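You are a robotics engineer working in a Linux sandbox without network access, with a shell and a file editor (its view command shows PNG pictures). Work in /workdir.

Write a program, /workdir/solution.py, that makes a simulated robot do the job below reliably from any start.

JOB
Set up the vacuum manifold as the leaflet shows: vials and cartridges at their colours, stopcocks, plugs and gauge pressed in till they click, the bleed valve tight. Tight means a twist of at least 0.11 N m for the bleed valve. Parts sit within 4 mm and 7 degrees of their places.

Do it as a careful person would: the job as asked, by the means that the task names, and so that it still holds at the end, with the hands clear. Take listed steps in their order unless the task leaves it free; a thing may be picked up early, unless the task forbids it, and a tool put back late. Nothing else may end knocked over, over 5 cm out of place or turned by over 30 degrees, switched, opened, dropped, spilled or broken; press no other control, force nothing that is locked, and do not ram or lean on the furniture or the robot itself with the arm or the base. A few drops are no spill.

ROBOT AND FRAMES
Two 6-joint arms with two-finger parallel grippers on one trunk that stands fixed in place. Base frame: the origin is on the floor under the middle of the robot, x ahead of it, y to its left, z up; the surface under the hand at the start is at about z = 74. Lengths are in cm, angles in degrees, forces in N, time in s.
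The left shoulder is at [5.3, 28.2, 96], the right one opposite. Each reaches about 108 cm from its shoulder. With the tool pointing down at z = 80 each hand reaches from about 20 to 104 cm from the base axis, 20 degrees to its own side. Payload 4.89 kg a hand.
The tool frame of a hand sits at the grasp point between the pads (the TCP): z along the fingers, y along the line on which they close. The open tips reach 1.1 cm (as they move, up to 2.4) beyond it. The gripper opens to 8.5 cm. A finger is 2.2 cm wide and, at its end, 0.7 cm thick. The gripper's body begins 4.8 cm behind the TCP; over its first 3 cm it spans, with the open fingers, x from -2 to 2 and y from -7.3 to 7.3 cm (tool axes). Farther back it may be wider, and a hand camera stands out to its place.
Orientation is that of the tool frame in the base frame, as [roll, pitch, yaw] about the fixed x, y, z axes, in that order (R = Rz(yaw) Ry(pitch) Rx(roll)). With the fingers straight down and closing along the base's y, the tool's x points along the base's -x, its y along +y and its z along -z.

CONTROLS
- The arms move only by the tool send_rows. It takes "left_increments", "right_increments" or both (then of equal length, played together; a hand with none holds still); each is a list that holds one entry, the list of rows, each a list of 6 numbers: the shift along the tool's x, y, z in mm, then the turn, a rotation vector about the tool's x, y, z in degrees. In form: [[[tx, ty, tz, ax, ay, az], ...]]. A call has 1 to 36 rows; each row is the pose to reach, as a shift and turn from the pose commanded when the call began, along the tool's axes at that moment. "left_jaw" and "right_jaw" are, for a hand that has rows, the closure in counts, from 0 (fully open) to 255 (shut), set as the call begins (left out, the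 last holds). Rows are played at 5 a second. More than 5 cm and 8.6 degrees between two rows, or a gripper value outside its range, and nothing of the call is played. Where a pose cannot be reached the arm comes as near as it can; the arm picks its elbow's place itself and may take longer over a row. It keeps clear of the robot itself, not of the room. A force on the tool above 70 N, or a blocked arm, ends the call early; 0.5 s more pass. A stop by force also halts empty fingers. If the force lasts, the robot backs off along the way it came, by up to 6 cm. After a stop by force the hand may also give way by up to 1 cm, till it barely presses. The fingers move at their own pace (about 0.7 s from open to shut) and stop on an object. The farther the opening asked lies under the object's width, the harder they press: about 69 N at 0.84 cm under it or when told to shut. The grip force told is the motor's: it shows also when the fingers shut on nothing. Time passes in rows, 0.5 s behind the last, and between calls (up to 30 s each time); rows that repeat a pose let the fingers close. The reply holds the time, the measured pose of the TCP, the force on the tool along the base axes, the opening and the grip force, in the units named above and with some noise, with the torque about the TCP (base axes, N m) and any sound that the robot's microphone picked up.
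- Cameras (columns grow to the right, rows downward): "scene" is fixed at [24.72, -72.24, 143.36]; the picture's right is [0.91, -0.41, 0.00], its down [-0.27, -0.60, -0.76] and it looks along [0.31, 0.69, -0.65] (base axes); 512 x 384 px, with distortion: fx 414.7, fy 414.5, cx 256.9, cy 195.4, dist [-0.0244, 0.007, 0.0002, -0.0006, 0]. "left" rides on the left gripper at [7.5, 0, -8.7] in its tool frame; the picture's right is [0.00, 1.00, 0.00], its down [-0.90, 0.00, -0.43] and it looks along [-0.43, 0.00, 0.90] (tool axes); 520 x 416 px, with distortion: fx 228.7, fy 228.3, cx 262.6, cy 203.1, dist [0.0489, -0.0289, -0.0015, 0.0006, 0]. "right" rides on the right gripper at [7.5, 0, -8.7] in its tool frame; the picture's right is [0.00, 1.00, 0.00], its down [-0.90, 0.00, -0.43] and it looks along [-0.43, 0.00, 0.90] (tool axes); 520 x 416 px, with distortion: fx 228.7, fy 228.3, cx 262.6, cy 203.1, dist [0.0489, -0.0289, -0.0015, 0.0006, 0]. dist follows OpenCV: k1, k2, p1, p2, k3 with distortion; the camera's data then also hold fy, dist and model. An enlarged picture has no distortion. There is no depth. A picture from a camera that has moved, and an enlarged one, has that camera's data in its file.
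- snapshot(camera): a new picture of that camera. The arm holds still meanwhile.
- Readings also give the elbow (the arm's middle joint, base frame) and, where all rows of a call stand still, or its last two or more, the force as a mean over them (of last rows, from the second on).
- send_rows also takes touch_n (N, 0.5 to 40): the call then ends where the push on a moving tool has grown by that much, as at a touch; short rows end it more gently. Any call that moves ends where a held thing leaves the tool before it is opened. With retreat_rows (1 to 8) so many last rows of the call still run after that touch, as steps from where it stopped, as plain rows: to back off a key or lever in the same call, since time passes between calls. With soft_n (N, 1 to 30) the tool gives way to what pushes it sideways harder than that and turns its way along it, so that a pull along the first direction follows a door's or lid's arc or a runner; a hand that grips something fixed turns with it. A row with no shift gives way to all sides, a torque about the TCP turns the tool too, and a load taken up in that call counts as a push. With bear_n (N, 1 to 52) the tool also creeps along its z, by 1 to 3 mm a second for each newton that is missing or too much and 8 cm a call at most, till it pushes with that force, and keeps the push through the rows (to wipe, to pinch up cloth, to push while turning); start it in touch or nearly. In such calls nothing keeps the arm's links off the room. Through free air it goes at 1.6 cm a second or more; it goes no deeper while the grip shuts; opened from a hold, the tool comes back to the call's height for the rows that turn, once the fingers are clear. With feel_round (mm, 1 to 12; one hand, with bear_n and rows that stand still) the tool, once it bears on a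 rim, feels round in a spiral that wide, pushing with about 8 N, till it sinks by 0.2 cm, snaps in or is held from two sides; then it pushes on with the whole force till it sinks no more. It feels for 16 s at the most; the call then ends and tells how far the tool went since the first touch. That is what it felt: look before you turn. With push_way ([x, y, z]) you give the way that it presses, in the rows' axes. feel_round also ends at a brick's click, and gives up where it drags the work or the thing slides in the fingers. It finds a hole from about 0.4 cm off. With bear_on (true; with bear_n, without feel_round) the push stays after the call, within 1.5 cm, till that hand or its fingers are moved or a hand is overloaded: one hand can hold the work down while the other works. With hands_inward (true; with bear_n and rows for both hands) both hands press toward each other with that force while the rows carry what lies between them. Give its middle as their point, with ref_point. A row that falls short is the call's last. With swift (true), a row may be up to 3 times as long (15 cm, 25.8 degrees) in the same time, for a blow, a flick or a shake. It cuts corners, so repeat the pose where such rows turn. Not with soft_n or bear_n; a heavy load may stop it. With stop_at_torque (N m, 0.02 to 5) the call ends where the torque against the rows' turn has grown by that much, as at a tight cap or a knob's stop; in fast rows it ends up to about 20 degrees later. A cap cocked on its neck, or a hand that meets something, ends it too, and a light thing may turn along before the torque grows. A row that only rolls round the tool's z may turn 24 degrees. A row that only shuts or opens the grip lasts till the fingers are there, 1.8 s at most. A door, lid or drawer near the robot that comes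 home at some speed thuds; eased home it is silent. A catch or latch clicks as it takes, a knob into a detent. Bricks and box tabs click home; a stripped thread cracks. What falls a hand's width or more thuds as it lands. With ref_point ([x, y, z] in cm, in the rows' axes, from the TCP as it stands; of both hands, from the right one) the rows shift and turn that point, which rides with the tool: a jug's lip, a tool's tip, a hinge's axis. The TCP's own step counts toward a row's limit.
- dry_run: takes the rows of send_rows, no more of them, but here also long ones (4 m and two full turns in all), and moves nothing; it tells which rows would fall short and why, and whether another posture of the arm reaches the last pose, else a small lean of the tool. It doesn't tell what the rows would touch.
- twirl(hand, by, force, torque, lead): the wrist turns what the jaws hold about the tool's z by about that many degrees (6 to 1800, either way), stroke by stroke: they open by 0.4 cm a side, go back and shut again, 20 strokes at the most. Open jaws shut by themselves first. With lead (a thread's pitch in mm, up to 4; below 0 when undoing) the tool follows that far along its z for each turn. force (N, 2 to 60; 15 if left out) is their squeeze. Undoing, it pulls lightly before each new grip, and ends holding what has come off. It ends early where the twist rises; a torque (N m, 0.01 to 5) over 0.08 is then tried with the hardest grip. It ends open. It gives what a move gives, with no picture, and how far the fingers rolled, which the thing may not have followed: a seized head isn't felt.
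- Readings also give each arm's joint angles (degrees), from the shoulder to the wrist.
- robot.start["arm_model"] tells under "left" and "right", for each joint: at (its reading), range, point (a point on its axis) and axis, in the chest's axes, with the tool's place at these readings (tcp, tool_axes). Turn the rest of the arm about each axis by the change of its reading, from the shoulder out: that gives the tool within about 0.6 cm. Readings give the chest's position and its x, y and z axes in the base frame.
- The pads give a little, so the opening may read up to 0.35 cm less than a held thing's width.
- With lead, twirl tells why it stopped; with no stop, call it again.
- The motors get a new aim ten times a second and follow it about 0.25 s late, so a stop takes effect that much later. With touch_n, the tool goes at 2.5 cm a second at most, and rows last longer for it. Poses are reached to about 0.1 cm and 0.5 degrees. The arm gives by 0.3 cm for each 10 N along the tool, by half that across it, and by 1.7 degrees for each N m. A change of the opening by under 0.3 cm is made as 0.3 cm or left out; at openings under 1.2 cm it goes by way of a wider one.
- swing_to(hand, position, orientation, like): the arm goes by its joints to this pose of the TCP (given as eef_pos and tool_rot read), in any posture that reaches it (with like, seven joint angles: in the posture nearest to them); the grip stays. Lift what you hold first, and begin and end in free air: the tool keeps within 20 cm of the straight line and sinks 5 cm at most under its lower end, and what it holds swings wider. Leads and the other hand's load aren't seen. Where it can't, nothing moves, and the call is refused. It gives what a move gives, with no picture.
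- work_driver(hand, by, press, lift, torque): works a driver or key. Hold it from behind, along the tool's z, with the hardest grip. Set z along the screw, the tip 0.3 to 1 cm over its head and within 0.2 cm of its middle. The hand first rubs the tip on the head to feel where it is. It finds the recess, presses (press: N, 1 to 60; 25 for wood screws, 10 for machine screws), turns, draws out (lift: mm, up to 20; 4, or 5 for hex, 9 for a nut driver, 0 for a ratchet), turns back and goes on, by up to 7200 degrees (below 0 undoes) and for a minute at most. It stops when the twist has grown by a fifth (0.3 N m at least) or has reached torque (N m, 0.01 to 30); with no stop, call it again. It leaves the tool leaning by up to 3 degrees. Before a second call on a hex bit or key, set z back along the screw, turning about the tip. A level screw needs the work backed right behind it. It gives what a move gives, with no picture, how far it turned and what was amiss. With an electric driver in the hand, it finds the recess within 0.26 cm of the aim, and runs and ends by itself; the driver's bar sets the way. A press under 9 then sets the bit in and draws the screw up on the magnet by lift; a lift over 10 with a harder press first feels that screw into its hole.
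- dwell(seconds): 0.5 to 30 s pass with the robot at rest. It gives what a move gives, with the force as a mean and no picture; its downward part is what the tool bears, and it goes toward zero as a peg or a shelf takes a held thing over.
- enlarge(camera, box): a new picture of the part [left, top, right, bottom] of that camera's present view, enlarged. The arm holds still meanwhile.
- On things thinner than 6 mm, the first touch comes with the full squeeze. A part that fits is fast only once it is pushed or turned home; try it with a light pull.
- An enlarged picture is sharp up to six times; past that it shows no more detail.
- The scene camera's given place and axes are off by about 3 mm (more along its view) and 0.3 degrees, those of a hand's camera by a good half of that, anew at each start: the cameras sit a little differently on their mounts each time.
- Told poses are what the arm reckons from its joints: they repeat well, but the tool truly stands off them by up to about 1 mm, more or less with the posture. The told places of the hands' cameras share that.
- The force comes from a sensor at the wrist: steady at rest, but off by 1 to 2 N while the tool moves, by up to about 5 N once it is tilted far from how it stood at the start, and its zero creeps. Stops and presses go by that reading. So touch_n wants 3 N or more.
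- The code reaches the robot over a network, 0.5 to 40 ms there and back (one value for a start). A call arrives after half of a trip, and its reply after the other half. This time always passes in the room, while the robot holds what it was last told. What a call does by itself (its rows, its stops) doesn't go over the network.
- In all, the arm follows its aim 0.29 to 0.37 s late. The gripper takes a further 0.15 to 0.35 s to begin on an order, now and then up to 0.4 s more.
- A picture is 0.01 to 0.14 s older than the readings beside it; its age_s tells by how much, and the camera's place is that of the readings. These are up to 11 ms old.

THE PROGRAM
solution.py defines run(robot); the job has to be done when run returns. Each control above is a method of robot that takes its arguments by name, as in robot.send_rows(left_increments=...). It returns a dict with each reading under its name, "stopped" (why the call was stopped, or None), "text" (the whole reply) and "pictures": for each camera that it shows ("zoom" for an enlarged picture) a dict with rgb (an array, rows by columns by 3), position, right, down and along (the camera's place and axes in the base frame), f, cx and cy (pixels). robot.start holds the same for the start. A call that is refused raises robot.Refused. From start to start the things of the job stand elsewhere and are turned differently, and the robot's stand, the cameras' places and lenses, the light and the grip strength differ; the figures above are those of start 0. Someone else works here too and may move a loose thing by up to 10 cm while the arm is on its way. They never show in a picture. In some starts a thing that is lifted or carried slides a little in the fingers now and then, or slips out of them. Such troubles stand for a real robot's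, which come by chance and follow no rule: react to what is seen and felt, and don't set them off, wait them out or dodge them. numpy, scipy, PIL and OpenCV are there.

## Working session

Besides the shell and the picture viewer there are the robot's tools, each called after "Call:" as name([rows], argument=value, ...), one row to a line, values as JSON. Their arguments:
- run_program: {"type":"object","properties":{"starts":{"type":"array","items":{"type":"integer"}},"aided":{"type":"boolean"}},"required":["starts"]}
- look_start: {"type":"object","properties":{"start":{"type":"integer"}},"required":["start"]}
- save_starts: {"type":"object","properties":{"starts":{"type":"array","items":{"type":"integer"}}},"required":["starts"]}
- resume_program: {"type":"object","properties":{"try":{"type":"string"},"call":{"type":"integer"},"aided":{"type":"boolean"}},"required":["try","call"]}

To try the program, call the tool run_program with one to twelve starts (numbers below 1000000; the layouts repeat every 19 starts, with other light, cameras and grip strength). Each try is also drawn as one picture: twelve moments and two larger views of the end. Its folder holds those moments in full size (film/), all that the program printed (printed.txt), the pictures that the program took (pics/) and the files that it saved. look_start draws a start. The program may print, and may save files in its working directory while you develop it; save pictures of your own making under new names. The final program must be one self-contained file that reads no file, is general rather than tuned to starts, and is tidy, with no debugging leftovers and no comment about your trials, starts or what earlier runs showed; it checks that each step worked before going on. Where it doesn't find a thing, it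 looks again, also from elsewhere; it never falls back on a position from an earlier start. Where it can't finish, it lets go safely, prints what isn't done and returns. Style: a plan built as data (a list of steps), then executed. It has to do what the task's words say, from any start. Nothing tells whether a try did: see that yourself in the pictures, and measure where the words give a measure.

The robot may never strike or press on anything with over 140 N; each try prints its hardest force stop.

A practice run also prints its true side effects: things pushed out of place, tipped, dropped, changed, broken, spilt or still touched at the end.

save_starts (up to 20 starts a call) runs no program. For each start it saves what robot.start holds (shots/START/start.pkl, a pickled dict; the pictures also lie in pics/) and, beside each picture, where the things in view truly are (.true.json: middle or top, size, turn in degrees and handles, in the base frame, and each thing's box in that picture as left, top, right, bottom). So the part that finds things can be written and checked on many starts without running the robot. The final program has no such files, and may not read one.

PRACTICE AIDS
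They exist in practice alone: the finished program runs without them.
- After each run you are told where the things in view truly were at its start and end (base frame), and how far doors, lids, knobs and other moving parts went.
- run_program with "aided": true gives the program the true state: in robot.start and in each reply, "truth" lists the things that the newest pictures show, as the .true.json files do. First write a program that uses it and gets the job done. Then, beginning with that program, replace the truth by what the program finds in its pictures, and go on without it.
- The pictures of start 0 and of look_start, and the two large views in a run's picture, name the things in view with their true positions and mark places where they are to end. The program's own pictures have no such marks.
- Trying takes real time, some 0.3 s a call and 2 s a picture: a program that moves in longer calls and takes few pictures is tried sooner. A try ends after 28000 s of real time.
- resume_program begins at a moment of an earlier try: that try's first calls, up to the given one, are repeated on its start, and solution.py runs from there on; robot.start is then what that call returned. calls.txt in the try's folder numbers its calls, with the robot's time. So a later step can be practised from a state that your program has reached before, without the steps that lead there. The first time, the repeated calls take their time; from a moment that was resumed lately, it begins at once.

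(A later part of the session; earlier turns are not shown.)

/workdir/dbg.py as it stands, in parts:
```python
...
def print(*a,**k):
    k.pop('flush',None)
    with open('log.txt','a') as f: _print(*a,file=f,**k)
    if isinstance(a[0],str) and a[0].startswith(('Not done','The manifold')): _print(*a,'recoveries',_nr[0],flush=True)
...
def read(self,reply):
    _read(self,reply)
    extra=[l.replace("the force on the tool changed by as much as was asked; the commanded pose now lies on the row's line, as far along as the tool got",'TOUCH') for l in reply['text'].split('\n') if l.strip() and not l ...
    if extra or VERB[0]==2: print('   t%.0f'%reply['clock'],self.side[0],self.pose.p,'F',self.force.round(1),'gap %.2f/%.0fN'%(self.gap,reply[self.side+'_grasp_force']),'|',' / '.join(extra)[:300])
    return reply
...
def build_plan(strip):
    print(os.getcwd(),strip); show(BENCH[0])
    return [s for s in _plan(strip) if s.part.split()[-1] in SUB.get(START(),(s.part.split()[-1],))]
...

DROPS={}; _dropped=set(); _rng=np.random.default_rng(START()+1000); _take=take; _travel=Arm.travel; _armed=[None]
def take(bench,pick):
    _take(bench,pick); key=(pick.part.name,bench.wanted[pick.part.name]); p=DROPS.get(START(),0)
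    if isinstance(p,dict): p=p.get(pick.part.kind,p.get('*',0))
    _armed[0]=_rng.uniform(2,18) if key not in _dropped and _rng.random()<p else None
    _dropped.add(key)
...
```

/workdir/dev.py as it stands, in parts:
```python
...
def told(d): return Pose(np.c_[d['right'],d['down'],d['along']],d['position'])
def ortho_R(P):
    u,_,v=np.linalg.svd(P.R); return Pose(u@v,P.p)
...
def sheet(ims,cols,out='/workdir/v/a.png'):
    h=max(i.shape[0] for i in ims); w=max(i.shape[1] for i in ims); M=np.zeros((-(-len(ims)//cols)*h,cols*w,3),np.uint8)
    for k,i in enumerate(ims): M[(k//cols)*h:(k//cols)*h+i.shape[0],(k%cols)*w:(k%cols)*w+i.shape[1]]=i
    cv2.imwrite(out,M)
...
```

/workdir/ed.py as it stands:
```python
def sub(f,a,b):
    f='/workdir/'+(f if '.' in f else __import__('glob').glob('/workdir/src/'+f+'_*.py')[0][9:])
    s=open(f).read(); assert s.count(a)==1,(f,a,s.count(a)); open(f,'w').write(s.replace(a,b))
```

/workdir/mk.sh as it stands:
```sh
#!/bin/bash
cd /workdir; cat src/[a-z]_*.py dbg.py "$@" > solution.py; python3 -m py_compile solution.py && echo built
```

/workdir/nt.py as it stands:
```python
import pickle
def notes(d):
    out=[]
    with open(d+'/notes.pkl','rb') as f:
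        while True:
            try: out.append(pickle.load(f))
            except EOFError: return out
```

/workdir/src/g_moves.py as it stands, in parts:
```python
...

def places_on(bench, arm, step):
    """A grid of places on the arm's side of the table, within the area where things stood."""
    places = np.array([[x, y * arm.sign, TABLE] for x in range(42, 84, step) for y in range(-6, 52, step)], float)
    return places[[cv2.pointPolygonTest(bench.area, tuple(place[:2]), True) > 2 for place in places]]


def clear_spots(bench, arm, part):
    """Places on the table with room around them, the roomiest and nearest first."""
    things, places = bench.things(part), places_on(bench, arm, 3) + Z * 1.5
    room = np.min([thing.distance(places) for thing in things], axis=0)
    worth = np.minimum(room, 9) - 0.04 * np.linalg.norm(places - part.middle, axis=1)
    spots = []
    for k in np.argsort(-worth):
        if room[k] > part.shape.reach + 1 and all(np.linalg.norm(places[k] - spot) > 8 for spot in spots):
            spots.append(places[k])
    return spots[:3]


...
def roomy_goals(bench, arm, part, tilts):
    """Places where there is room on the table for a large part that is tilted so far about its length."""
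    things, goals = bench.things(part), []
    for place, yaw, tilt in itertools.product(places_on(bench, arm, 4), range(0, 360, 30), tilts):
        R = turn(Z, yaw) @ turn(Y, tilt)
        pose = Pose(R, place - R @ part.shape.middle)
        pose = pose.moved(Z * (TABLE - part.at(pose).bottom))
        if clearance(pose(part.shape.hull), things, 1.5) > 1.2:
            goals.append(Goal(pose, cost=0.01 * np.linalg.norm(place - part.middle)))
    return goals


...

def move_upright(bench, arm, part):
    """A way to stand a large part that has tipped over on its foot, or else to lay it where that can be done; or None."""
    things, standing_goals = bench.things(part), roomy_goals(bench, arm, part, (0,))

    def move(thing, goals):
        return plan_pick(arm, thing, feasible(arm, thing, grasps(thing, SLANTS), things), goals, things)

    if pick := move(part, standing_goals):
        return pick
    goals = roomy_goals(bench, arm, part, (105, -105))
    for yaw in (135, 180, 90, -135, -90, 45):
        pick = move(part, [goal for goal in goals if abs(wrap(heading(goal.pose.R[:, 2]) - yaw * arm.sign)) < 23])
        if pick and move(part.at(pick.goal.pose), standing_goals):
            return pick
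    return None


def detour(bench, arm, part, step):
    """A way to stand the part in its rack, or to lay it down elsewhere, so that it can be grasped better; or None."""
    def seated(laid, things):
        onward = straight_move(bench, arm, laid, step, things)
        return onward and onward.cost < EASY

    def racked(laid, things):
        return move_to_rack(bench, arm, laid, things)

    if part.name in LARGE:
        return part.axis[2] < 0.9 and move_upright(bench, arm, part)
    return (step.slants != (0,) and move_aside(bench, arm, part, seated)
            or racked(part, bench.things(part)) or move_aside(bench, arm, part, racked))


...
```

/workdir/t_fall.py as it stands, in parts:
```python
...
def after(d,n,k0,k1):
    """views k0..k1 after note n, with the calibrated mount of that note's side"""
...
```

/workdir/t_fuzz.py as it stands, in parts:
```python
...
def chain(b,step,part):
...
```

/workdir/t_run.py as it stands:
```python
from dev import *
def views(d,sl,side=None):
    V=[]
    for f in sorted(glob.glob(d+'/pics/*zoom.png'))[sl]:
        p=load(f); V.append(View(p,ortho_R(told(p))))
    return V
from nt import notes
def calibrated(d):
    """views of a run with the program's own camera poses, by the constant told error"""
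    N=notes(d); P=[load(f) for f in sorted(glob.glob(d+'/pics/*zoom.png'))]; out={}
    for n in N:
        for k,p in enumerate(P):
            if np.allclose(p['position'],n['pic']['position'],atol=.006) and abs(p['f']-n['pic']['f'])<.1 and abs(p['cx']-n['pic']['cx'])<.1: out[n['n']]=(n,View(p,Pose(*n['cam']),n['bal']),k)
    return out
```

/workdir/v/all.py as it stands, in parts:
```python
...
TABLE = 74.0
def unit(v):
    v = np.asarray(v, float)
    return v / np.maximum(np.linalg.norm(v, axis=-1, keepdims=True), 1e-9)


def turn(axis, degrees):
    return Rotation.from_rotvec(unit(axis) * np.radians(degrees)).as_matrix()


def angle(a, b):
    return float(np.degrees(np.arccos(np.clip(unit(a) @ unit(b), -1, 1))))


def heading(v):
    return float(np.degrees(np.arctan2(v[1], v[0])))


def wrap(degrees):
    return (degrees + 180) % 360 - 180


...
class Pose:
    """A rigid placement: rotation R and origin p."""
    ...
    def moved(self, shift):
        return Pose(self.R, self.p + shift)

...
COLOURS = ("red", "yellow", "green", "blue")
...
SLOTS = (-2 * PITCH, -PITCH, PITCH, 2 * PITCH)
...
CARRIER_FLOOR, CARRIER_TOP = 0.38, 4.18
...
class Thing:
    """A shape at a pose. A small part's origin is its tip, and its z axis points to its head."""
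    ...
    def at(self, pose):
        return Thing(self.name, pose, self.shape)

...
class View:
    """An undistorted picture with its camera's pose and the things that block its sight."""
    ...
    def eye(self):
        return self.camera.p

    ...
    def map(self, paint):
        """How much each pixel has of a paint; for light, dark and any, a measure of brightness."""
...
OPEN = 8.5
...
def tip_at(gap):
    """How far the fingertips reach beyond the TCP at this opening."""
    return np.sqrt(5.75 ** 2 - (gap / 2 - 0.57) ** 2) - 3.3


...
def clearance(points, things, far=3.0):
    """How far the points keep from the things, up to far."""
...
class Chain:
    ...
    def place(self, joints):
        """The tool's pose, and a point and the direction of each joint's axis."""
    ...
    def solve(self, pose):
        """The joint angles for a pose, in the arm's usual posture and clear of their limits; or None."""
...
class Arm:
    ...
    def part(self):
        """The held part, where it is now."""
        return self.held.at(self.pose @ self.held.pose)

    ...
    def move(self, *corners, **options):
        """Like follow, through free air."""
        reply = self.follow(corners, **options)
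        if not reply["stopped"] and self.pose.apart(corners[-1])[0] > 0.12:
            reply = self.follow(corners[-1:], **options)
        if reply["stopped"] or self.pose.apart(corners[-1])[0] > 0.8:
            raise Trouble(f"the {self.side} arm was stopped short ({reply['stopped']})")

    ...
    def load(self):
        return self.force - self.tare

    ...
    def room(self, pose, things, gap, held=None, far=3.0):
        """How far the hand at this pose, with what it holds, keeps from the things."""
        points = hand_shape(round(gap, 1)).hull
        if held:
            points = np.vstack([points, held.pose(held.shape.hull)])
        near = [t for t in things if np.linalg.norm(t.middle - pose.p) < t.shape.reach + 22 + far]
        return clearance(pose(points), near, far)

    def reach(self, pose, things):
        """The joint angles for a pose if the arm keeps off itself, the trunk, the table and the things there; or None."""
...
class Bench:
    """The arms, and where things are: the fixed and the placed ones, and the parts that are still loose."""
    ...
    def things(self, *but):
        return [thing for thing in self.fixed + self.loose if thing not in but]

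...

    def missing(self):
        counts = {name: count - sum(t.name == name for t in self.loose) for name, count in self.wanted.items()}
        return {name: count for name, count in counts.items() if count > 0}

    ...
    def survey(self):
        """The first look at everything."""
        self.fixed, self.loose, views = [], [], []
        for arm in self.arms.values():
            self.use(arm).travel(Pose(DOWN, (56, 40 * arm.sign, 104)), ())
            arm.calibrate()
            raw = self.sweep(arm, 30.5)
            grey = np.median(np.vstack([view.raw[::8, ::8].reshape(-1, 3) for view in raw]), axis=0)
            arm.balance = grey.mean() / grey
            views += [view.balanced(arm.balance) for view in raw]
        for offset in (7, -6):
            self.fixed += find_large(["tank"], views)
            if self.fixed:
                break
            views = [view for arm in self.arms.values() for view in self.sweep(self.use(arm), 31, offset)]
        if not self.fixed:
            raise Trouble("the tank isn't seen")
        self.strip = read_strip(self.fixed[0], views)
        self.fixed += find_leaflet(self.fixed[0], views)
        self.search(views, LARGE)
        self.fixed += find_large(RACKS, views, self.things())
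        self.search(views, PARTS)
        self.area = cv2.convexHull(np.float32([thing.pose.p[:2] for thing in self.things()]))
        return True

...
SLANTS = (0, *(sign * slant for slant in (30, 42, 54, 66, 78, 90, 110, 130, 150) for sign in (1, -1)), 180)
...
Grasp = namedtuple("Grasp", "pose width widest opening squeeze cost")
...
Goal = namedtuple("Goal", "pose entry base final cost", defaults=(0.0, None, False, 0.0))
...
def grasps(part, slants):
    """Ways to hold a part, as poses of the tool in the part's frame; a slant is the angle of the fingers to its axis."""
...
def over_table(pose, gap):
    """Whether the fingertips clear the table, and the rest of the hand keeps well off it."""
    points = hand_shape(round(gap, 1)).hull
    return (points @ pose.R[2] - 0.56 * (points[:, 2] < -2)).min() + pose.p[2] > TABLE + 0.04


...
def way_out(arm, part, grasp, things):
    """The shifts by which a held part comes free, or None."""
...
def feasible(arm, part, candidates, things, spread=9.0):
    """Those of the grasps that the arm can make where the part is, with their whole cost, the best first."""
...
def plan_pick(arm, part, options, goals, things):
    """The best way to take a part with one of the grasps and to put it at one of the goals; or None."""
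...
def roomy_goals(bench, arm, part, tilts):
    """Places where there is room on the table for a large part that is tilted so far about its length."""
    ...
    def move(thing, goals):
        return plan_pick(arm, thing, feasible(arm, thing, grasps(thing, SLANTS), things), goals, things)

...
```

```bash
cd /workdir; ls runs/020_start11/film | head -20; python3 - <<'E'
from t_fall import *
d='runs/020_start11'
N=notes(d)
for n in N[:6]:
    print(n['n'],n['tag'],n['a'][0],[ (t['name'],t['centre'],t.get('tilt')) for t in n['truth'] if 'valve' in t['name']])
V,T=after(d,1,1,6)
sheet([cv2.resize(v.raw[:,:,::-1],None,fx=.9,fy=.9) for v in V],3)
print(V[0].size)
E
```

```text
00_0s.png
01_37s.png
02_119s.png
03_174s.png
04_247s.png
05_387s.png
06_546s.png
07_841s.png
08_985s.png
09_1155s.png
10_1427s.png
11_1636s.png
1 last valve []
2 last gauge []
3 last gauge []
4 hold gauge []
5 last gauge []
6 hold gauge []
[520 417]
```

View /workdir/v/a.png

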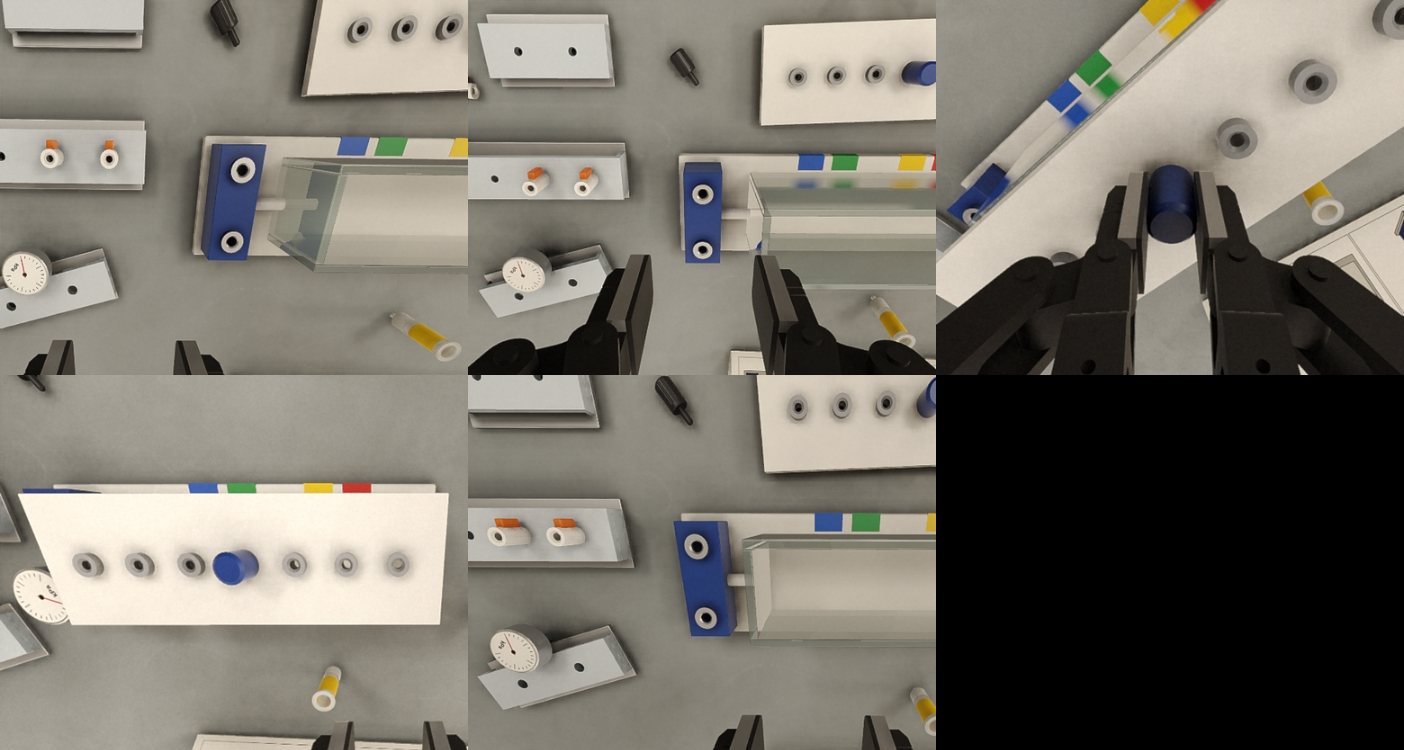

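View /workdir/runs/020_start11/film.png

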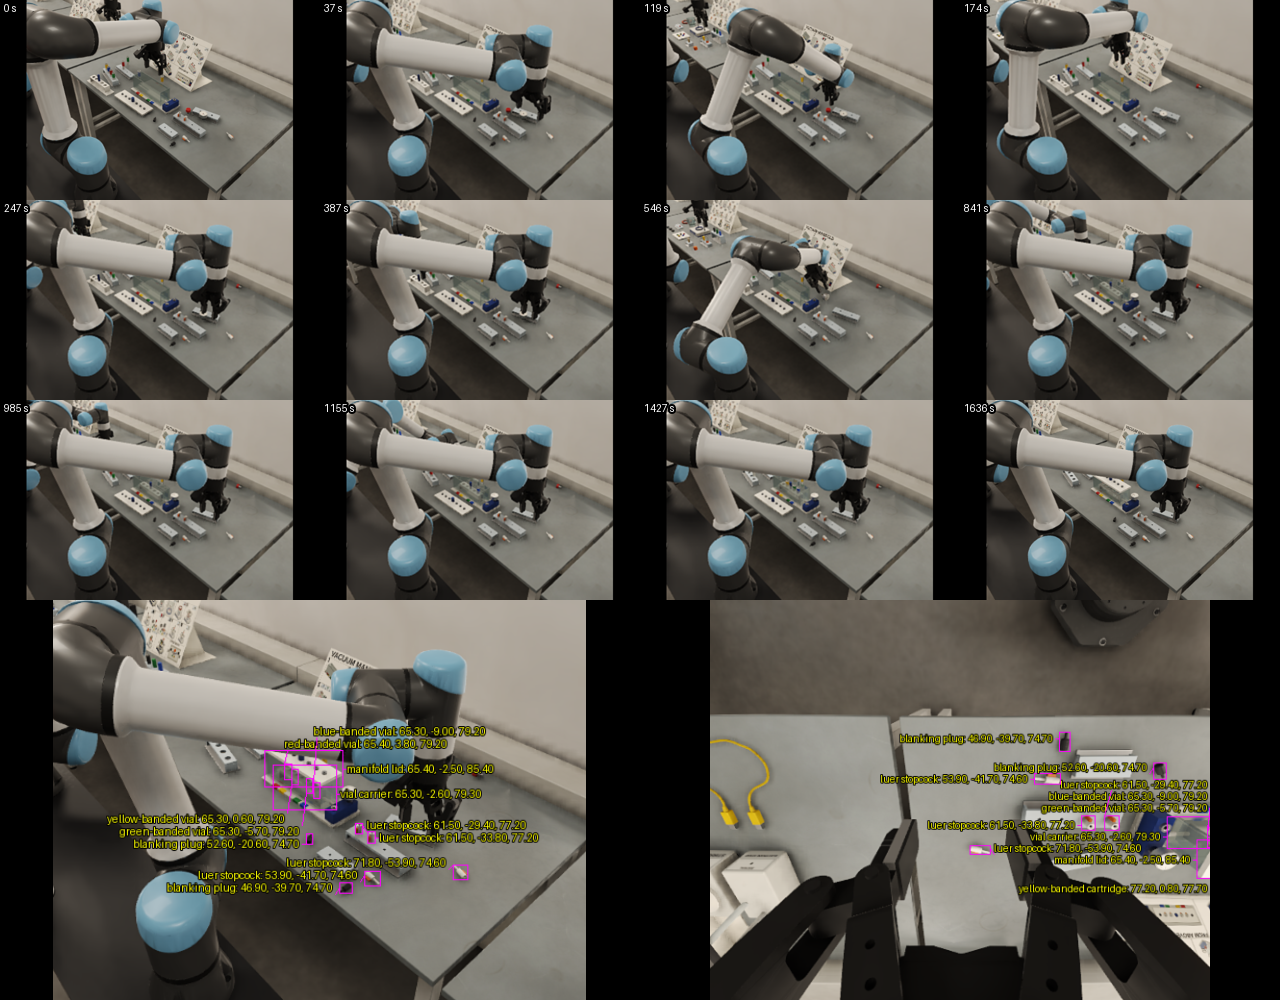

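```bash
cd /workdir; cat t_run.py | head -30; ls runs/020_start11/pics | sort -n | head -70 | tr '\n' ' '; cat runs/020_start11/printed.txt | tail -5
```

```text
from dev import *
def views(d,sl,side=None):
    V=[]
    for f in sorted(glob.glob(d+'/pics/*zoom.png'))[sl]:
        p=load(f); V.append(View(p,ortho_R(told(p))))
    return V
from nt import notes
def calibrated(d):
    """views of a run with the program's own camera poses, by the constant told error"""
    N=notes(d); P=[load(f) for f in sorted(glob.glob(d+'/pics/*zoom.png'))]; out={}
    for n in N:
        for k,p in enumerate(P):
            if np.allclose(p['position'],n['pic']['position'],atol=.006) and abs(p['f']-n['pic']['f'])<.1 and abs(p['cx']-n['pic']['cx'])<.1: out[n['n']]=(n,View(p,Pose(*n['cam']),n['bal']),k)
    return out
000_left.json 000_left.png 000_right.json 000_right.png 000_scene.json 000_scene.png 004_zoom.json 004_zoom.png 005_zoom.json 005_zoom.png 007_zoom.json 007_zoom.png 009_zoom.json 009_zoom.png 012_zoom.json 012_zoom.png 014_zoom.json 014_zoom.png 016_zoom.json 016_zoom.png 019_zoom.json 019_zoom.png 021_zoom.json 021_zoom.png 023_zoom.json 023_zoom.png 026_zoom.json 026_zoom.png 028_zoom.json 028_zoom.png 030_zoom.json 030_zoom.png 033_zoom.json 033_zoom.png 037_zoom.json 037_zoom.png 038_zoom.json 038_zoom.png 041_zoom.json 041_zoom.png 043_zoom.json 043_zoom.png 045_zoom.json 045_zoom.png 048_zoom.json 048_zoom.png 050_zoom.json 050_zoom.png 052_zoom.json 052_zoom.png 055_zoom.json 055_zoom.png 057_zoom.json 057_zoom.png 059_zoom.json 059_zoom.png 062_zoom.json 062_zoom.png 064_zoom.json 064_zoom.png 066_zoom.json 066_zoom.png 070_zoom.json 070_zoom.png 073_zoom.json 073_zoom.png 075_zoom.json 075_zoom.png 078_zoom.json 078_zoom.png Not done: bleed valve recoveries 11
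```

```bash
cd /workdir; sed -i "s/sorted(glob.glob(d+'\/pics\/\*zoom.png'))/zooms(d)/g" t_run.py t_fall.py; sed -i "1a def zooms(d): return sorted(glob.glob(d+'/pics/*zoom.png'),key=lambda f:int(f.split('/')[-1].split('_')[0]))" t_run.py; python3 - <<'E'
from t_fall import *
d='runs/020_start11'
p=load(d+'/pics/000_scene.png'); im=cv2.imread(d+'/film/03_174s.png'); print(im.shape)
v=View(dict(p,rgb=im[:,:,::-1].copy()),ortho_R(told(p)))
m=v.map('red'); s=im.shape[1]/512
for r,c in np.argwhere((m==ndimage.maximum_filter(m,15))&(m>.5))[::4]:
    ray=v.camera.R@np.r_[(np.array([c,r])/s-v.centre)/v.f,1]; print(c,r,v.eye+ray*(75-v.eye[2])/ray[2])
ims=[]
for d in ('runs/020_start10','runs/020_start18'):
    n=[x['n'] for x in notes(d) if x['tag']=='last' and x['a'][0]=='carrier'][0]
    V,T=after(d,n,1,9); ims+=[cv2.resize(v.raw[:,:,::-1],None,fx=.7,fy=.7) for v in V[::2]]
sheet(ims,4)
E
```

```text
(400, 640, 3)
367 76 [147.95  56.01  75.  ]
247 125 [90.35 52.47 75.  ]
247 126 [89.92 51.89 75.  ]
247 127 [89.5  51.32 75.  ]
248 128 [89.31 50.53 75.  ]
248 129 [88.89 49.97 75.  ]
248 130 [88.47 49.4  75.  ]
220 142 [77.3  48.51 75.  ]
224 142 [78.2 47.7 75. ]
222 143 [77.38 47.57 75.  ]
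220 144 [76.56 47.43 75.  ]
224 144 [77.46 46.63 75.  ]
223 145 [76.86 46.29 75.  ]
340 146 [102.68  22.37  75.  ]
379 168 [101.84   5.32  75.  ]
476 168 [122.33 -12.98  75.  ]
473 169 [121.23 -12.76  75.  ]
477 169 [122.07 -13.52  75.  ]
473 170 [120.77 -13.11  75.  ]
477 170 [121.61 -13.86  75.  ]
475 171 [120.74 -13.83  75.  ]
473 172 [119.87 -13.8   75.  ]
472 173 [119.21 -13.96  75.  ]
476 173 [120.04 -14.7   75.  ]
475 174 [119.38 -14.86  75.  ]
475 175 [118.93 -15.2   75.  ]
276 184 [74.63 17.9  75.  ]
276 185 [74.31 17.49 75.  ]
274 186 [73.58 17.44 75.  ]
273 187 [73.05 17.21 75.  ]
275 188 [73.14 16.45 75.  ]
```

View /workdir/v/a.png

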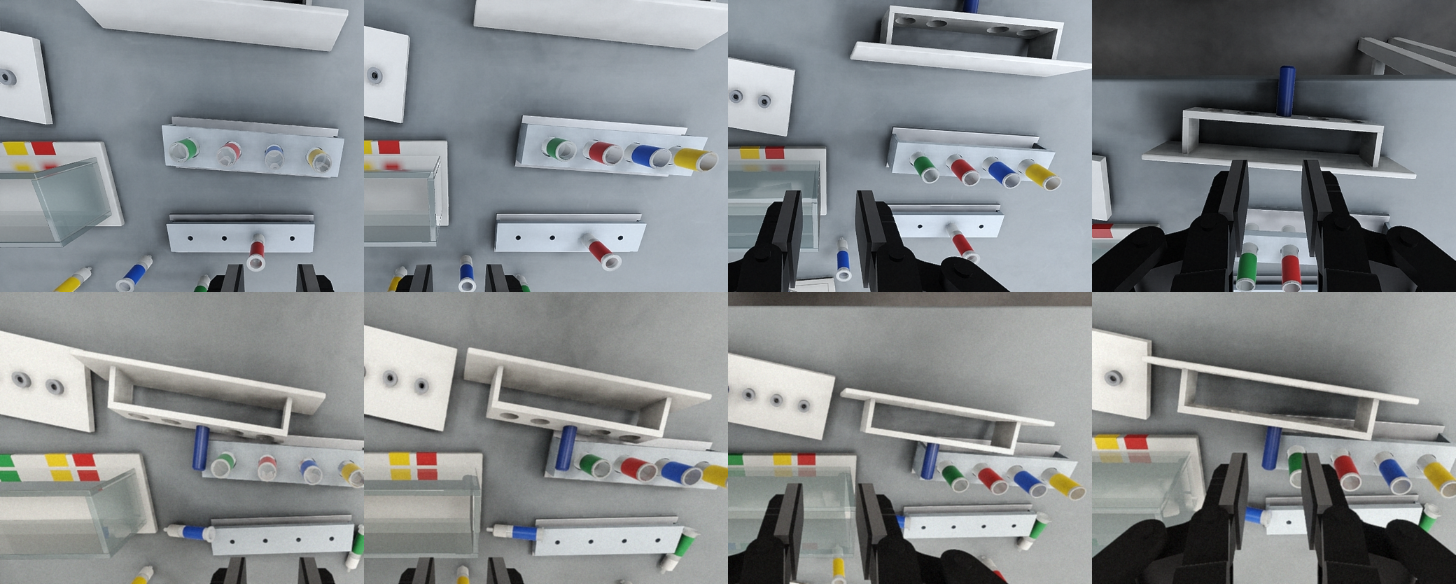

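```bash
cd /workdir; cp -r src src_ctx7; python3 - <<'E'
from ed import sub
sub('f','''def backed(pose, distance):''','''def clamps(part):
    """Ways to hold the carrier between its foot and its top, where it lies on its side."""
    down = -X * np.sign(part.pose.R[2, 0])
    for flip, y, tilt in itertools.product((0, 180), (2.3, -2.3, 4.8, -4.8), (0, 20, -20)):
        R = np.c_[np.cross(Z, down), Z, down] @ turn(Z, flip) @ turn(Y, tilt)
        pose = Pose(R, (0, y, CARRIER_TOP / 2) - R[:, 2] * tip_at(CARRIER_TOP))
        yield Grasp(pose, CARRIER_TOP, CARRIER_TOP, CARRIER_TOP + 1.6, OPEN, 0.1 * abs(y) + 0.01 * abs(tilt))


def backed(pose, distance):''')
sub('g','''    def move(thing, goals):
        return plan_pick(arm, thing, feasible(arm, thing, grasps(thing, SLANTS), things), goals, things)
''','''    def move(thing, goals):
        candidates = [*grasps(thing, SLANTS), *(clamps(thing) if thing.name == "carrier" else ())]
        return plan_pick(arm, thing, feasible(arm, thing, candidates, things), goals, things)
''')
sub('h','''    frame = np.c_[unit(np.cross(across, held.axis)), across, held.axis]
''','''    aside = unit(np.cross(across, held.axis if abs(across @ held.axis) < 0.9 else arm.pose.R[:, 2]))
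    frame = np.c_[aside, across, np.cross(aside, across)]
''')
E
cat > t_fail.py <<'E'
from t_fuzz import *
import pickle
def bench_fail(f):
    d=pickle.load(open(f,'rb')); A=[Thing(a,Pose(r,p)) for a,r,p in d['things']]
    b=Bench(R); b.loose=[t for t,l in zip(A,d['loose']) if l]; b.fixed=[t for t,l in zip(A,d['loose']) if not l]
    b.area=cv2.convexHull(np.float32([t.pose.p[:2] for t in A]))
    step=[s for s in build_plan(dict(zip(COLOURS[::-1],SLOTS))) if s.label==d['step']][0]
    return b,step
if __name__=='__main__':
  for f in sys.argv[1:]:
    b,step=bench_fail(f); P=[t for t in b.loose if t.name==step.part]
    print(f,step.label,[(p.middle,round(angle(p.axis,Z))) for p in P])
    if P: print('   ',' | '.join(chain(b,step,P[0])),P[0].middle,flush=True)
E
OMP_NUM_THREADS=1 python3 t_fail.py runs/020_start10/fail*.pkl runs/020_start18/fail*.pkl
```

```text
runs/020_start10/fail3.pkl carrier [(array([35.67, 25.09, 75.87]), 106)]
    !!! 8s [35.67 25.09 75.87]
runs/020_start10/fail4.pkl carrier [(array([35.61, 25.07, 75.84]), 106)]
    !!! 9s [35.61 25.07 75.84]
runs/020_start18/fail3.pkl carrier [(array([52.18, 14.02, 80.48]), 110)]
    !!! 7s [52.18 14.02 80.48]
runs/020_start18/fail4.pkl carrier [(array([52.2 , 14.05, 80.48]), 110)]
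    !!! 7s [52.2  14.05 80.48]
```

```bash
cd /workdir; OMP_NUM_THREADS=1 python3 - <<'E'
from t_fail import *
for f in ('runs/020_start10/fail3.pkl','runs/020_start18/fail3.pkl'):
    b,step=bench_fail(f); part=[t for t in b.loose if t.name==step.part][0]; things=b.things(part); arm=b.arms['left']
    C=list(clamps(part)); o=feasible(arm,part,C,things); print(f,len(C),len(o),[way_out(arm,part,g,things) for g in o[:3]])
    for g in C[:3]:
        pose=part.pose@g.pose; print(pose.p,over_table(pose,g.opening),arm.room(pose,things,g.opening),arm.reach(pose,things))
    SG=roomy_goals(b,arm,part,(0,)); G=roomy_goals(b,arm,part,(105,-105)); print(len(SG),len(G))
    for yaw in (135,180,90,-135,-90,45):
        GG=[goal for goal in G if abs(wrap(heading(goal.pose.R[:, 2]) - yaw * arm.sign)) < 23]
        p=plan_pick(arm,part,o,GG,things)
        print(yaw,len(GG),p and (p.goal.pose.p,p.cost))
        if p:
            laid=part.at(p.goal.pose); o2=feasible(arm,laid,grasps(laid,SLANTS),things); print('   ',len(o2),bool(plan_pick(arm,laid,o2,SG,things)), [round(angle(g.pose.R[:,2],-Z)) for g in o2])
E
```

```text
runs/020_start10/fail3.pkl 24 14 [[array([0., 0., 4.])], [array([0., 0., 4.])], [array([0., 0., 4.])]]
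[36.99 22.63 78.59] True 3.0 [ 12.79  13.16 154.06 182.95  93.29  97.71]
[37.09 23.39 78.48] True 3.0 None
[36.97 21.86 78.45] True 3.0 [ 28.47  17.56 144.83 168.2  115.66 115.37]
2 12
135 0 None
180 0 None
90 0 None
-135 0 None
-90 0 None
45 2 (array([38.4 , 19.92, 76.88]), np.float64(0.6135581319312478))
    40 False [130, 130, 110, 110, 130, 130, 110, 110, 130, 130, 130, 130, 110, 110, 110, 110, 130, 130, 130, 130, 110, 110, 110, 110, 130, 130, 90, 90, 110, 110, 130, 130, 90, 110, 110, 90, 90, 90, 90, 90]
runs/020_start18/fail3.pkl 24 12 [[array([0., 0., 4.])], [array([0., 0., 4.])], [array([0., 0., 4.])]]
[51.24 16.51 83.33] True -0.48025785458647013 [ 13.62  25.61 103.69 109.64  88.34 -85.77]
[51.07 15.76 83.21] True -0.4947184431414834 [ 22.31  29.72  98.51 104.64 104.97 -77.17]
[51.32 17.27 83.2 ] True -0.480621577808981 [  4.48  24.04 108.66 111.44  71.48 -94.61]
0 0
135 0 None
180 0 None
90 0 None
-135 0 None
-90 0 None
45 0 None
```

```bash
cd /workdir; python3 - <<'E'
from ed import sub
import re
s=open('src/g_moves.py').read()
a=s.index('def move_upright'); b=s.index('def detour')
s=s[:a]+'''def move_upright(bench, arm, part):
    """A way to stand a large part that has tipped over on its foot, or to raise it so far that it settles there; or None."""
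    things = bench.things(part)
    ways = [(grasps(part, SLANTS), (0,))] + [(clamps(part), (40, -40))] * (part.name == "carrier")
    for candidates, tilts in ways:
        options = feasible(arm, part, candidates, things)
        if options and (pick := plan_pick(arm, part, options, roomy_goals(bench, arm, part, tilts), things)):
            return pick
    return None


'''+s[b:]
open('src/g_moves.py','w').write(s)
sub('g','''def places_on(bench, arm, step):
    """A grid of places on the arm's side of the table, within the area where things stood."""
    places = np.array([[x, y * arm.sign, TABLE] for x in range(42, 84, step) for y in range(-6, 52, step)], float)
    return places[[cv2.pointPolygonTest(bench.area, tuple(place[:2]), True) > 2 for place in places]]
''','''def places_on(bench, arm, nearest):
    """A grid of places on the arm's side of the table, within the area where things stood."""
    places = np.array([[x, y * arm.sign, TABLE] for x in range(nearest, 84, 3) for y in range(-6, 52, 3)], float)
    return places[[bench.margin(place) > 2 for place in places]]
''')
sub('g','places_on(bench, arm, 3) + Z * 1.5','places_on(bench, arm, 42) + Z * 1.5')
sub('g','''    for place, yaw, tilt in itertools.product(places_on(bench, arm, 4), range(0, 360, 30), tilts):
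        R = turn(Z, yaw) @ turn(Y, tilt)
        pose = Pose(R, place - R @ part.shape.middle)
        pose = pose.moved(Z * (TABLE - part.at(pose).bottom))
        if clearance(pose(part.shape.hull), things, 1.5) > 1.2:
            goals.append(Goal(pose, cost=0.01 * np.linalg.norm(place - part.middle)))
''','''    for place, yaw in itertools.product(places_on(bench, arm, 36), range(0, 180, 15)):
        footprint = Pose(turn(Z, yaw), place)(part.shape.hull)
        ends = footprint[part.shape.hull[:, 1].argmin()], footprint[part.shape.hull[:, 1].argmax()]
        if min(map(bench.margin, ends)) > -2 and (room := clearance(footprint, things, 3)) > 1.2:
            for flip, tilt in itertools.product((0, 180), tilts):
                pose = Pose(turn(Z, yaw + flip) @ turn(Y, tilt), place)
                goals.append(Goal(pose.moved(Z * (TABLE - part.at(pose).bottom)),
                                  cost=0.01 * np.linalg.norm(place - part.middle) + 0.1 * (3 - room)))
''')
sub('e','''self.area = cv2.convexHull(np.float32([thing.pose.p[:2] for thing in self.things()]))''','''self.area = cv2.convexHull(np.float32(np.vstack([thing.pose(thing.shape.hull)[:, :2] for thing in self.things()])))''')
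sub('e','''    def missing(self):
        counts''','''    def margin(self, place):
        """How far a place lies inside the area where things stood at first."""
        return cv2.pointPolygonTest(self.area, tuple(place[:2]), True)

    def missing(self):
        counts''')
E
cat t_why.py | head -30; sed -i "s/b.area=cv2.convexHull(np.float32(\[t.pose.p\[:2\] for t in A\]))/b.area=cv2.convexHull(np.float32(np.vstack([t.pose(t.shape.hull)[:,:2] for t in A])))/" t_fail.py t_a25.py; grep -n "area" t_*.py; OMP_NUM_THREADS=1 python3 t_fail.py runs/020_start10/fail3.pkl runs/020_start18/fail3.pkl
```

```text
from dev import *
import pickle
class R: start=pickle.load(open('shots/0/start.pkl','rb'))
def bench_of(s):
    A=[Thing(n,Pose(r,p)) for n,r,p in pickle.load(open(f'v/all{s}.pkl','rb'))]
    b=Bench(R); b.loose=[t for t in A if t.name in PARTS]; b.fixed=[t for t in A if t.name not in PARTS]
    for t in A:
        low=t.pose(t.shape.hull)[:,2].min()
        if low<74.2 and t.name!='leaflet': t.pose=t.pose.moved(Z*(74-low))
    b.area=cv2.convexHull(np.float32([t.pose.p[:2] for t in A])); return b
def draw(b,c,half=7,k=16):
    im=np.full((2*half*k,2*half*k,3),255,np.uint8)
    for t in sorted(b.things(),key=lambda t:-t.shape.reach):
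        P=t.pose(t.shape.skin(.15 if t.shape.reach<5 else .4)); P=P[np.argsort(P[:,2])]
        for p in P:
            u,v=int((c[1]-p[1]+half)*k),int((c[0]-p[0]+half)*k)
            h=min(1,(p[2]-74)/3.2)
            col=(int(200-150*h),)*3 if t.shape.reach>5 else (0,int(200-150*h),255) if t.kind=='stopcock' else (255,int(200-150*h),0)
            cv2.circle(im,(u,v),2 if t.shape.reach<5 else 4,col,-1)
    return im
if __name__=='__main__':
  ims=[]
  for s in map(int,sys.argv[1:]):
    b=bench_of(s); tank=b.fixed[0]
    b.loose=[t for t in b.loose if t.kind in('plug','stopcock','cartridge','gauge','valve')]
    for part in b.loose:
        if abs(part.axis[2])>.97: continue
        arm=b.arms_for(part.middle)[0]; things=[t for t in b.things(part) if t.kind not in('gauge','valve') or part.kind in('gauge','valve')]
        o=feasible(arm,part,grasps(part,SLANTS),things); t0=time.time(); o=o if len(o)>5 else o+feasible(arm,part,pinches(part),things,0); print(s,part.kind,len(o),'%.1f %.0fs w%.1f'%(o[0].cost,time.time()-t0,o[0].width) if o else '',end=' | ') if time.time()-t0>.1 else 0; ok=[g for g in o if way_out(arm,part,g,things)] if len(o)<12 else o
        if not ok:
t_a25.py:7:    b.area=cv2.convexHull(np.float32(np.vstack([t.pose(t.shape.hull)[:,:2] for t in A]))); return b
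t_fail.py:6:    b.area=cv2.convexHull(np.float32(np.vstack([t.pose(t.shape.hull)[:,:2] for t in A])))
t_plan.py:13:    b.area=cv2.convexHull(np.float32([t.pose.p[:2] for t in A])); out=[]; t0=time.time()
t_why.py:10:    b.area=cv2.convexHull(np.float32([t.pose.p[:2] for t in A])); return b
runs/020_start10/fail3.pkl carrier [(array([35.67, 25.09, 75.87]), 106)]
    l carrier(106) REST(40) c1.2 sl90 16>50 ex1 2s | l carrier(40) REST(0) c1.3 sl42 38>42 ex1 5s | l carrier(0) c0.1 sl0 0>0 ex1 0s [55.33 -2.55 79.32]
runs/020_start18/fail3.pkl carrier [(array([52.18, 14.02, 80.48]), 110)]
    !!! 6s [52.18 14.02 80.48]
```

```bash
cd /workdir; sed -i "s/b.area=cv2.convexHull(np.float32(\[t.pose.p\[:2\] for t in A\]))/b.area=cv2.convexHull(np.float32(np.vstack([t.pose(t.shape.hull)[:,:2] for t in A])))/" t_why.py t_plan.py; python3 - <<'E'
s=open('t_fail.py').read()
s=s.replace("    b.area=cv2","    from nt import notes\n    A=[Thing(a,Pose(r,p)) for a,r,p in notes(os.path.dirname(f))[0]['things']]\n    b.area=cv2")
open('t_fail.py','w').write(s)
E
OMP_NUM_THREADS=1 python3 t_fail.py runs/020_start10/fail3.pkl runs/020_start18/fail3.pkl;  OMP_NUM_THREADS=1 python3 - <<'E'
from t_fail import *
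for f in ('runs/020_start18/fail3.pkl',):
    b,step=bench_fail(f); part=[t for t in b.loose if t.name==step.part][0]; things=b.things(part); arm=b.arms['left']
    C=list(clamps(part)); o=feasible(arm,part,C,things); print(f,len(C),len(o),[way_out(arm,part,g,things) for g in o[:3]])
    G=roomy_goals(b,arm,part,(40,-40)); print(len(G))
    for g in G[:16]:
        pose=g.pose@o[0].pose; print(g.pose.p,round(heading(g.pose.R[:,1])),pose.R[:,2],over_table(pose,5),arm.room(pose,things,5),arm.reach(pose,things),arm.chain.solve(pose))
E
```

```text
runs/020_start10/fail3.pkl carrier [(array([35.67, 25.09, 75.87]), 106)]
    l carrier(106) REST(40) c1.6 sl90 16>50 ex1 3s | l carrier(40) c0.3 sl0 40>0 ex2 0s [55.33 -2.55 79.32]
runs/020_start18/fail3.pkl carrier [(array([52.18, 14.02, 80.48]), 110)]
    r carrier(110) REST(40) c1.7 sl90 20>50 ex1 4s | r carrier(40) REST(0) c1.4 sl30 13>30 ex1 5s | r carrier(0) c0.1 sl0 0>0 ex1 0s [60.41 -7.42 79.32]
runs/020_start18/fail3.pkl 24 12 [[array([0., 0., 4.])], [array([0., 0., 4.])], [array([0., 0., 4.])]]
44
[45.   18.   75.83] 90 [ 0.77  0.   -0.64] True 3.0 None [ 28.7   45.46 144.77 236.5  111.58 -70.62]
[45.   18.   75.83] 90 [0.77 0.   0.64] False 3.0 None None
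[45.   18.   75.83] -90 [-0.77  0.   -0.64] True -0.1632069973747181 None [ 8.01 37.74 96.87 84.89 83.87 95.17]
[45.   18.   75.83] -90 [-0.77  0.    0.64] False -0.24315595605542084 None [ 7.67 89.26 47.34  6.34 84.13 85.05]
[45.   18.   75.83] 105 [ 0.74  0.2  -0.64] True 3.0 None [ 34.74  42.11 139.59 219.31 125.77 -52.8 ]
[45.   18.   75.83] 105 [0.74 0.2  0.64] False 3.0 None None
[45.   18.   75.83] -75 [-0.74 -0.2  -0.64] True -0.16233692738034078 None [  3.47  35.08 102.28  88.86  75.96 102.12]
[45.   18.   75.83] -75 [-0.74 -0.2   0.64] False -0.2416429537947269 None [ 2.67 86.21 55.72 10.55 76.55 78.43]
[45.   18.   75.83] -105 [-0.74  0.2  -0.64] True -0.1635846830564165 None [12.59 39.63 93.16 82.81 91.85 88.45]
[45.   18.   75.83] -105 [-0.74  0.2   0.64] False -0.24362669866774267 None [12.69 92.04 40.3   2.32 91.77 91.49]
[45.   18.   75.83] 75 [ 0.74 -0.2  -0.64] True 3.0 None [ 19.41  48.78 149.54 248.24  93.38 -87.16]
[45.   18.   75.83] 75 [ 0.74 -0.2   0.64] False 3.0 None None
[45.   21.   75.83] 90 [ 0.77  0.   -0.64] True 3.0 None [ 23.37  47.14 147.97 242.67 107.69 -74.48]
[45.   21.   75.83] 90 [0.77 0.   0.64] False 3.0 None None
[45.   21.   75.83] -90 [-0.77  0.   -0.64] True -0.16250229924097281 None [ 5.16 36.77 98.7  85.59 86.05 93.32]
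[45.   21.   75.83] -90 [-0.77  0.    0.64] False -0.24245125792167554 None [ 4.94 88.04 50.48  8.41 86.22 86.82]
```

```bash
cd /workdir; sed -i 's/_armed\[0\]=_rng.uniform(2,18)/_armed[0]=_rng.uniform(*DIST.get(START(),(2,18)))/; s/^DROPS={};/DROPS={}; DIST={};/' dbg.py; cat > v/cfg.py <<'E'
for s in (10,18,29,37,7,8): DROPS[s]=1; SUB[s]=('carrier',); DIST[s]=(7,14)
E
./mk.sh v/cfg.py
```

```text
built
```

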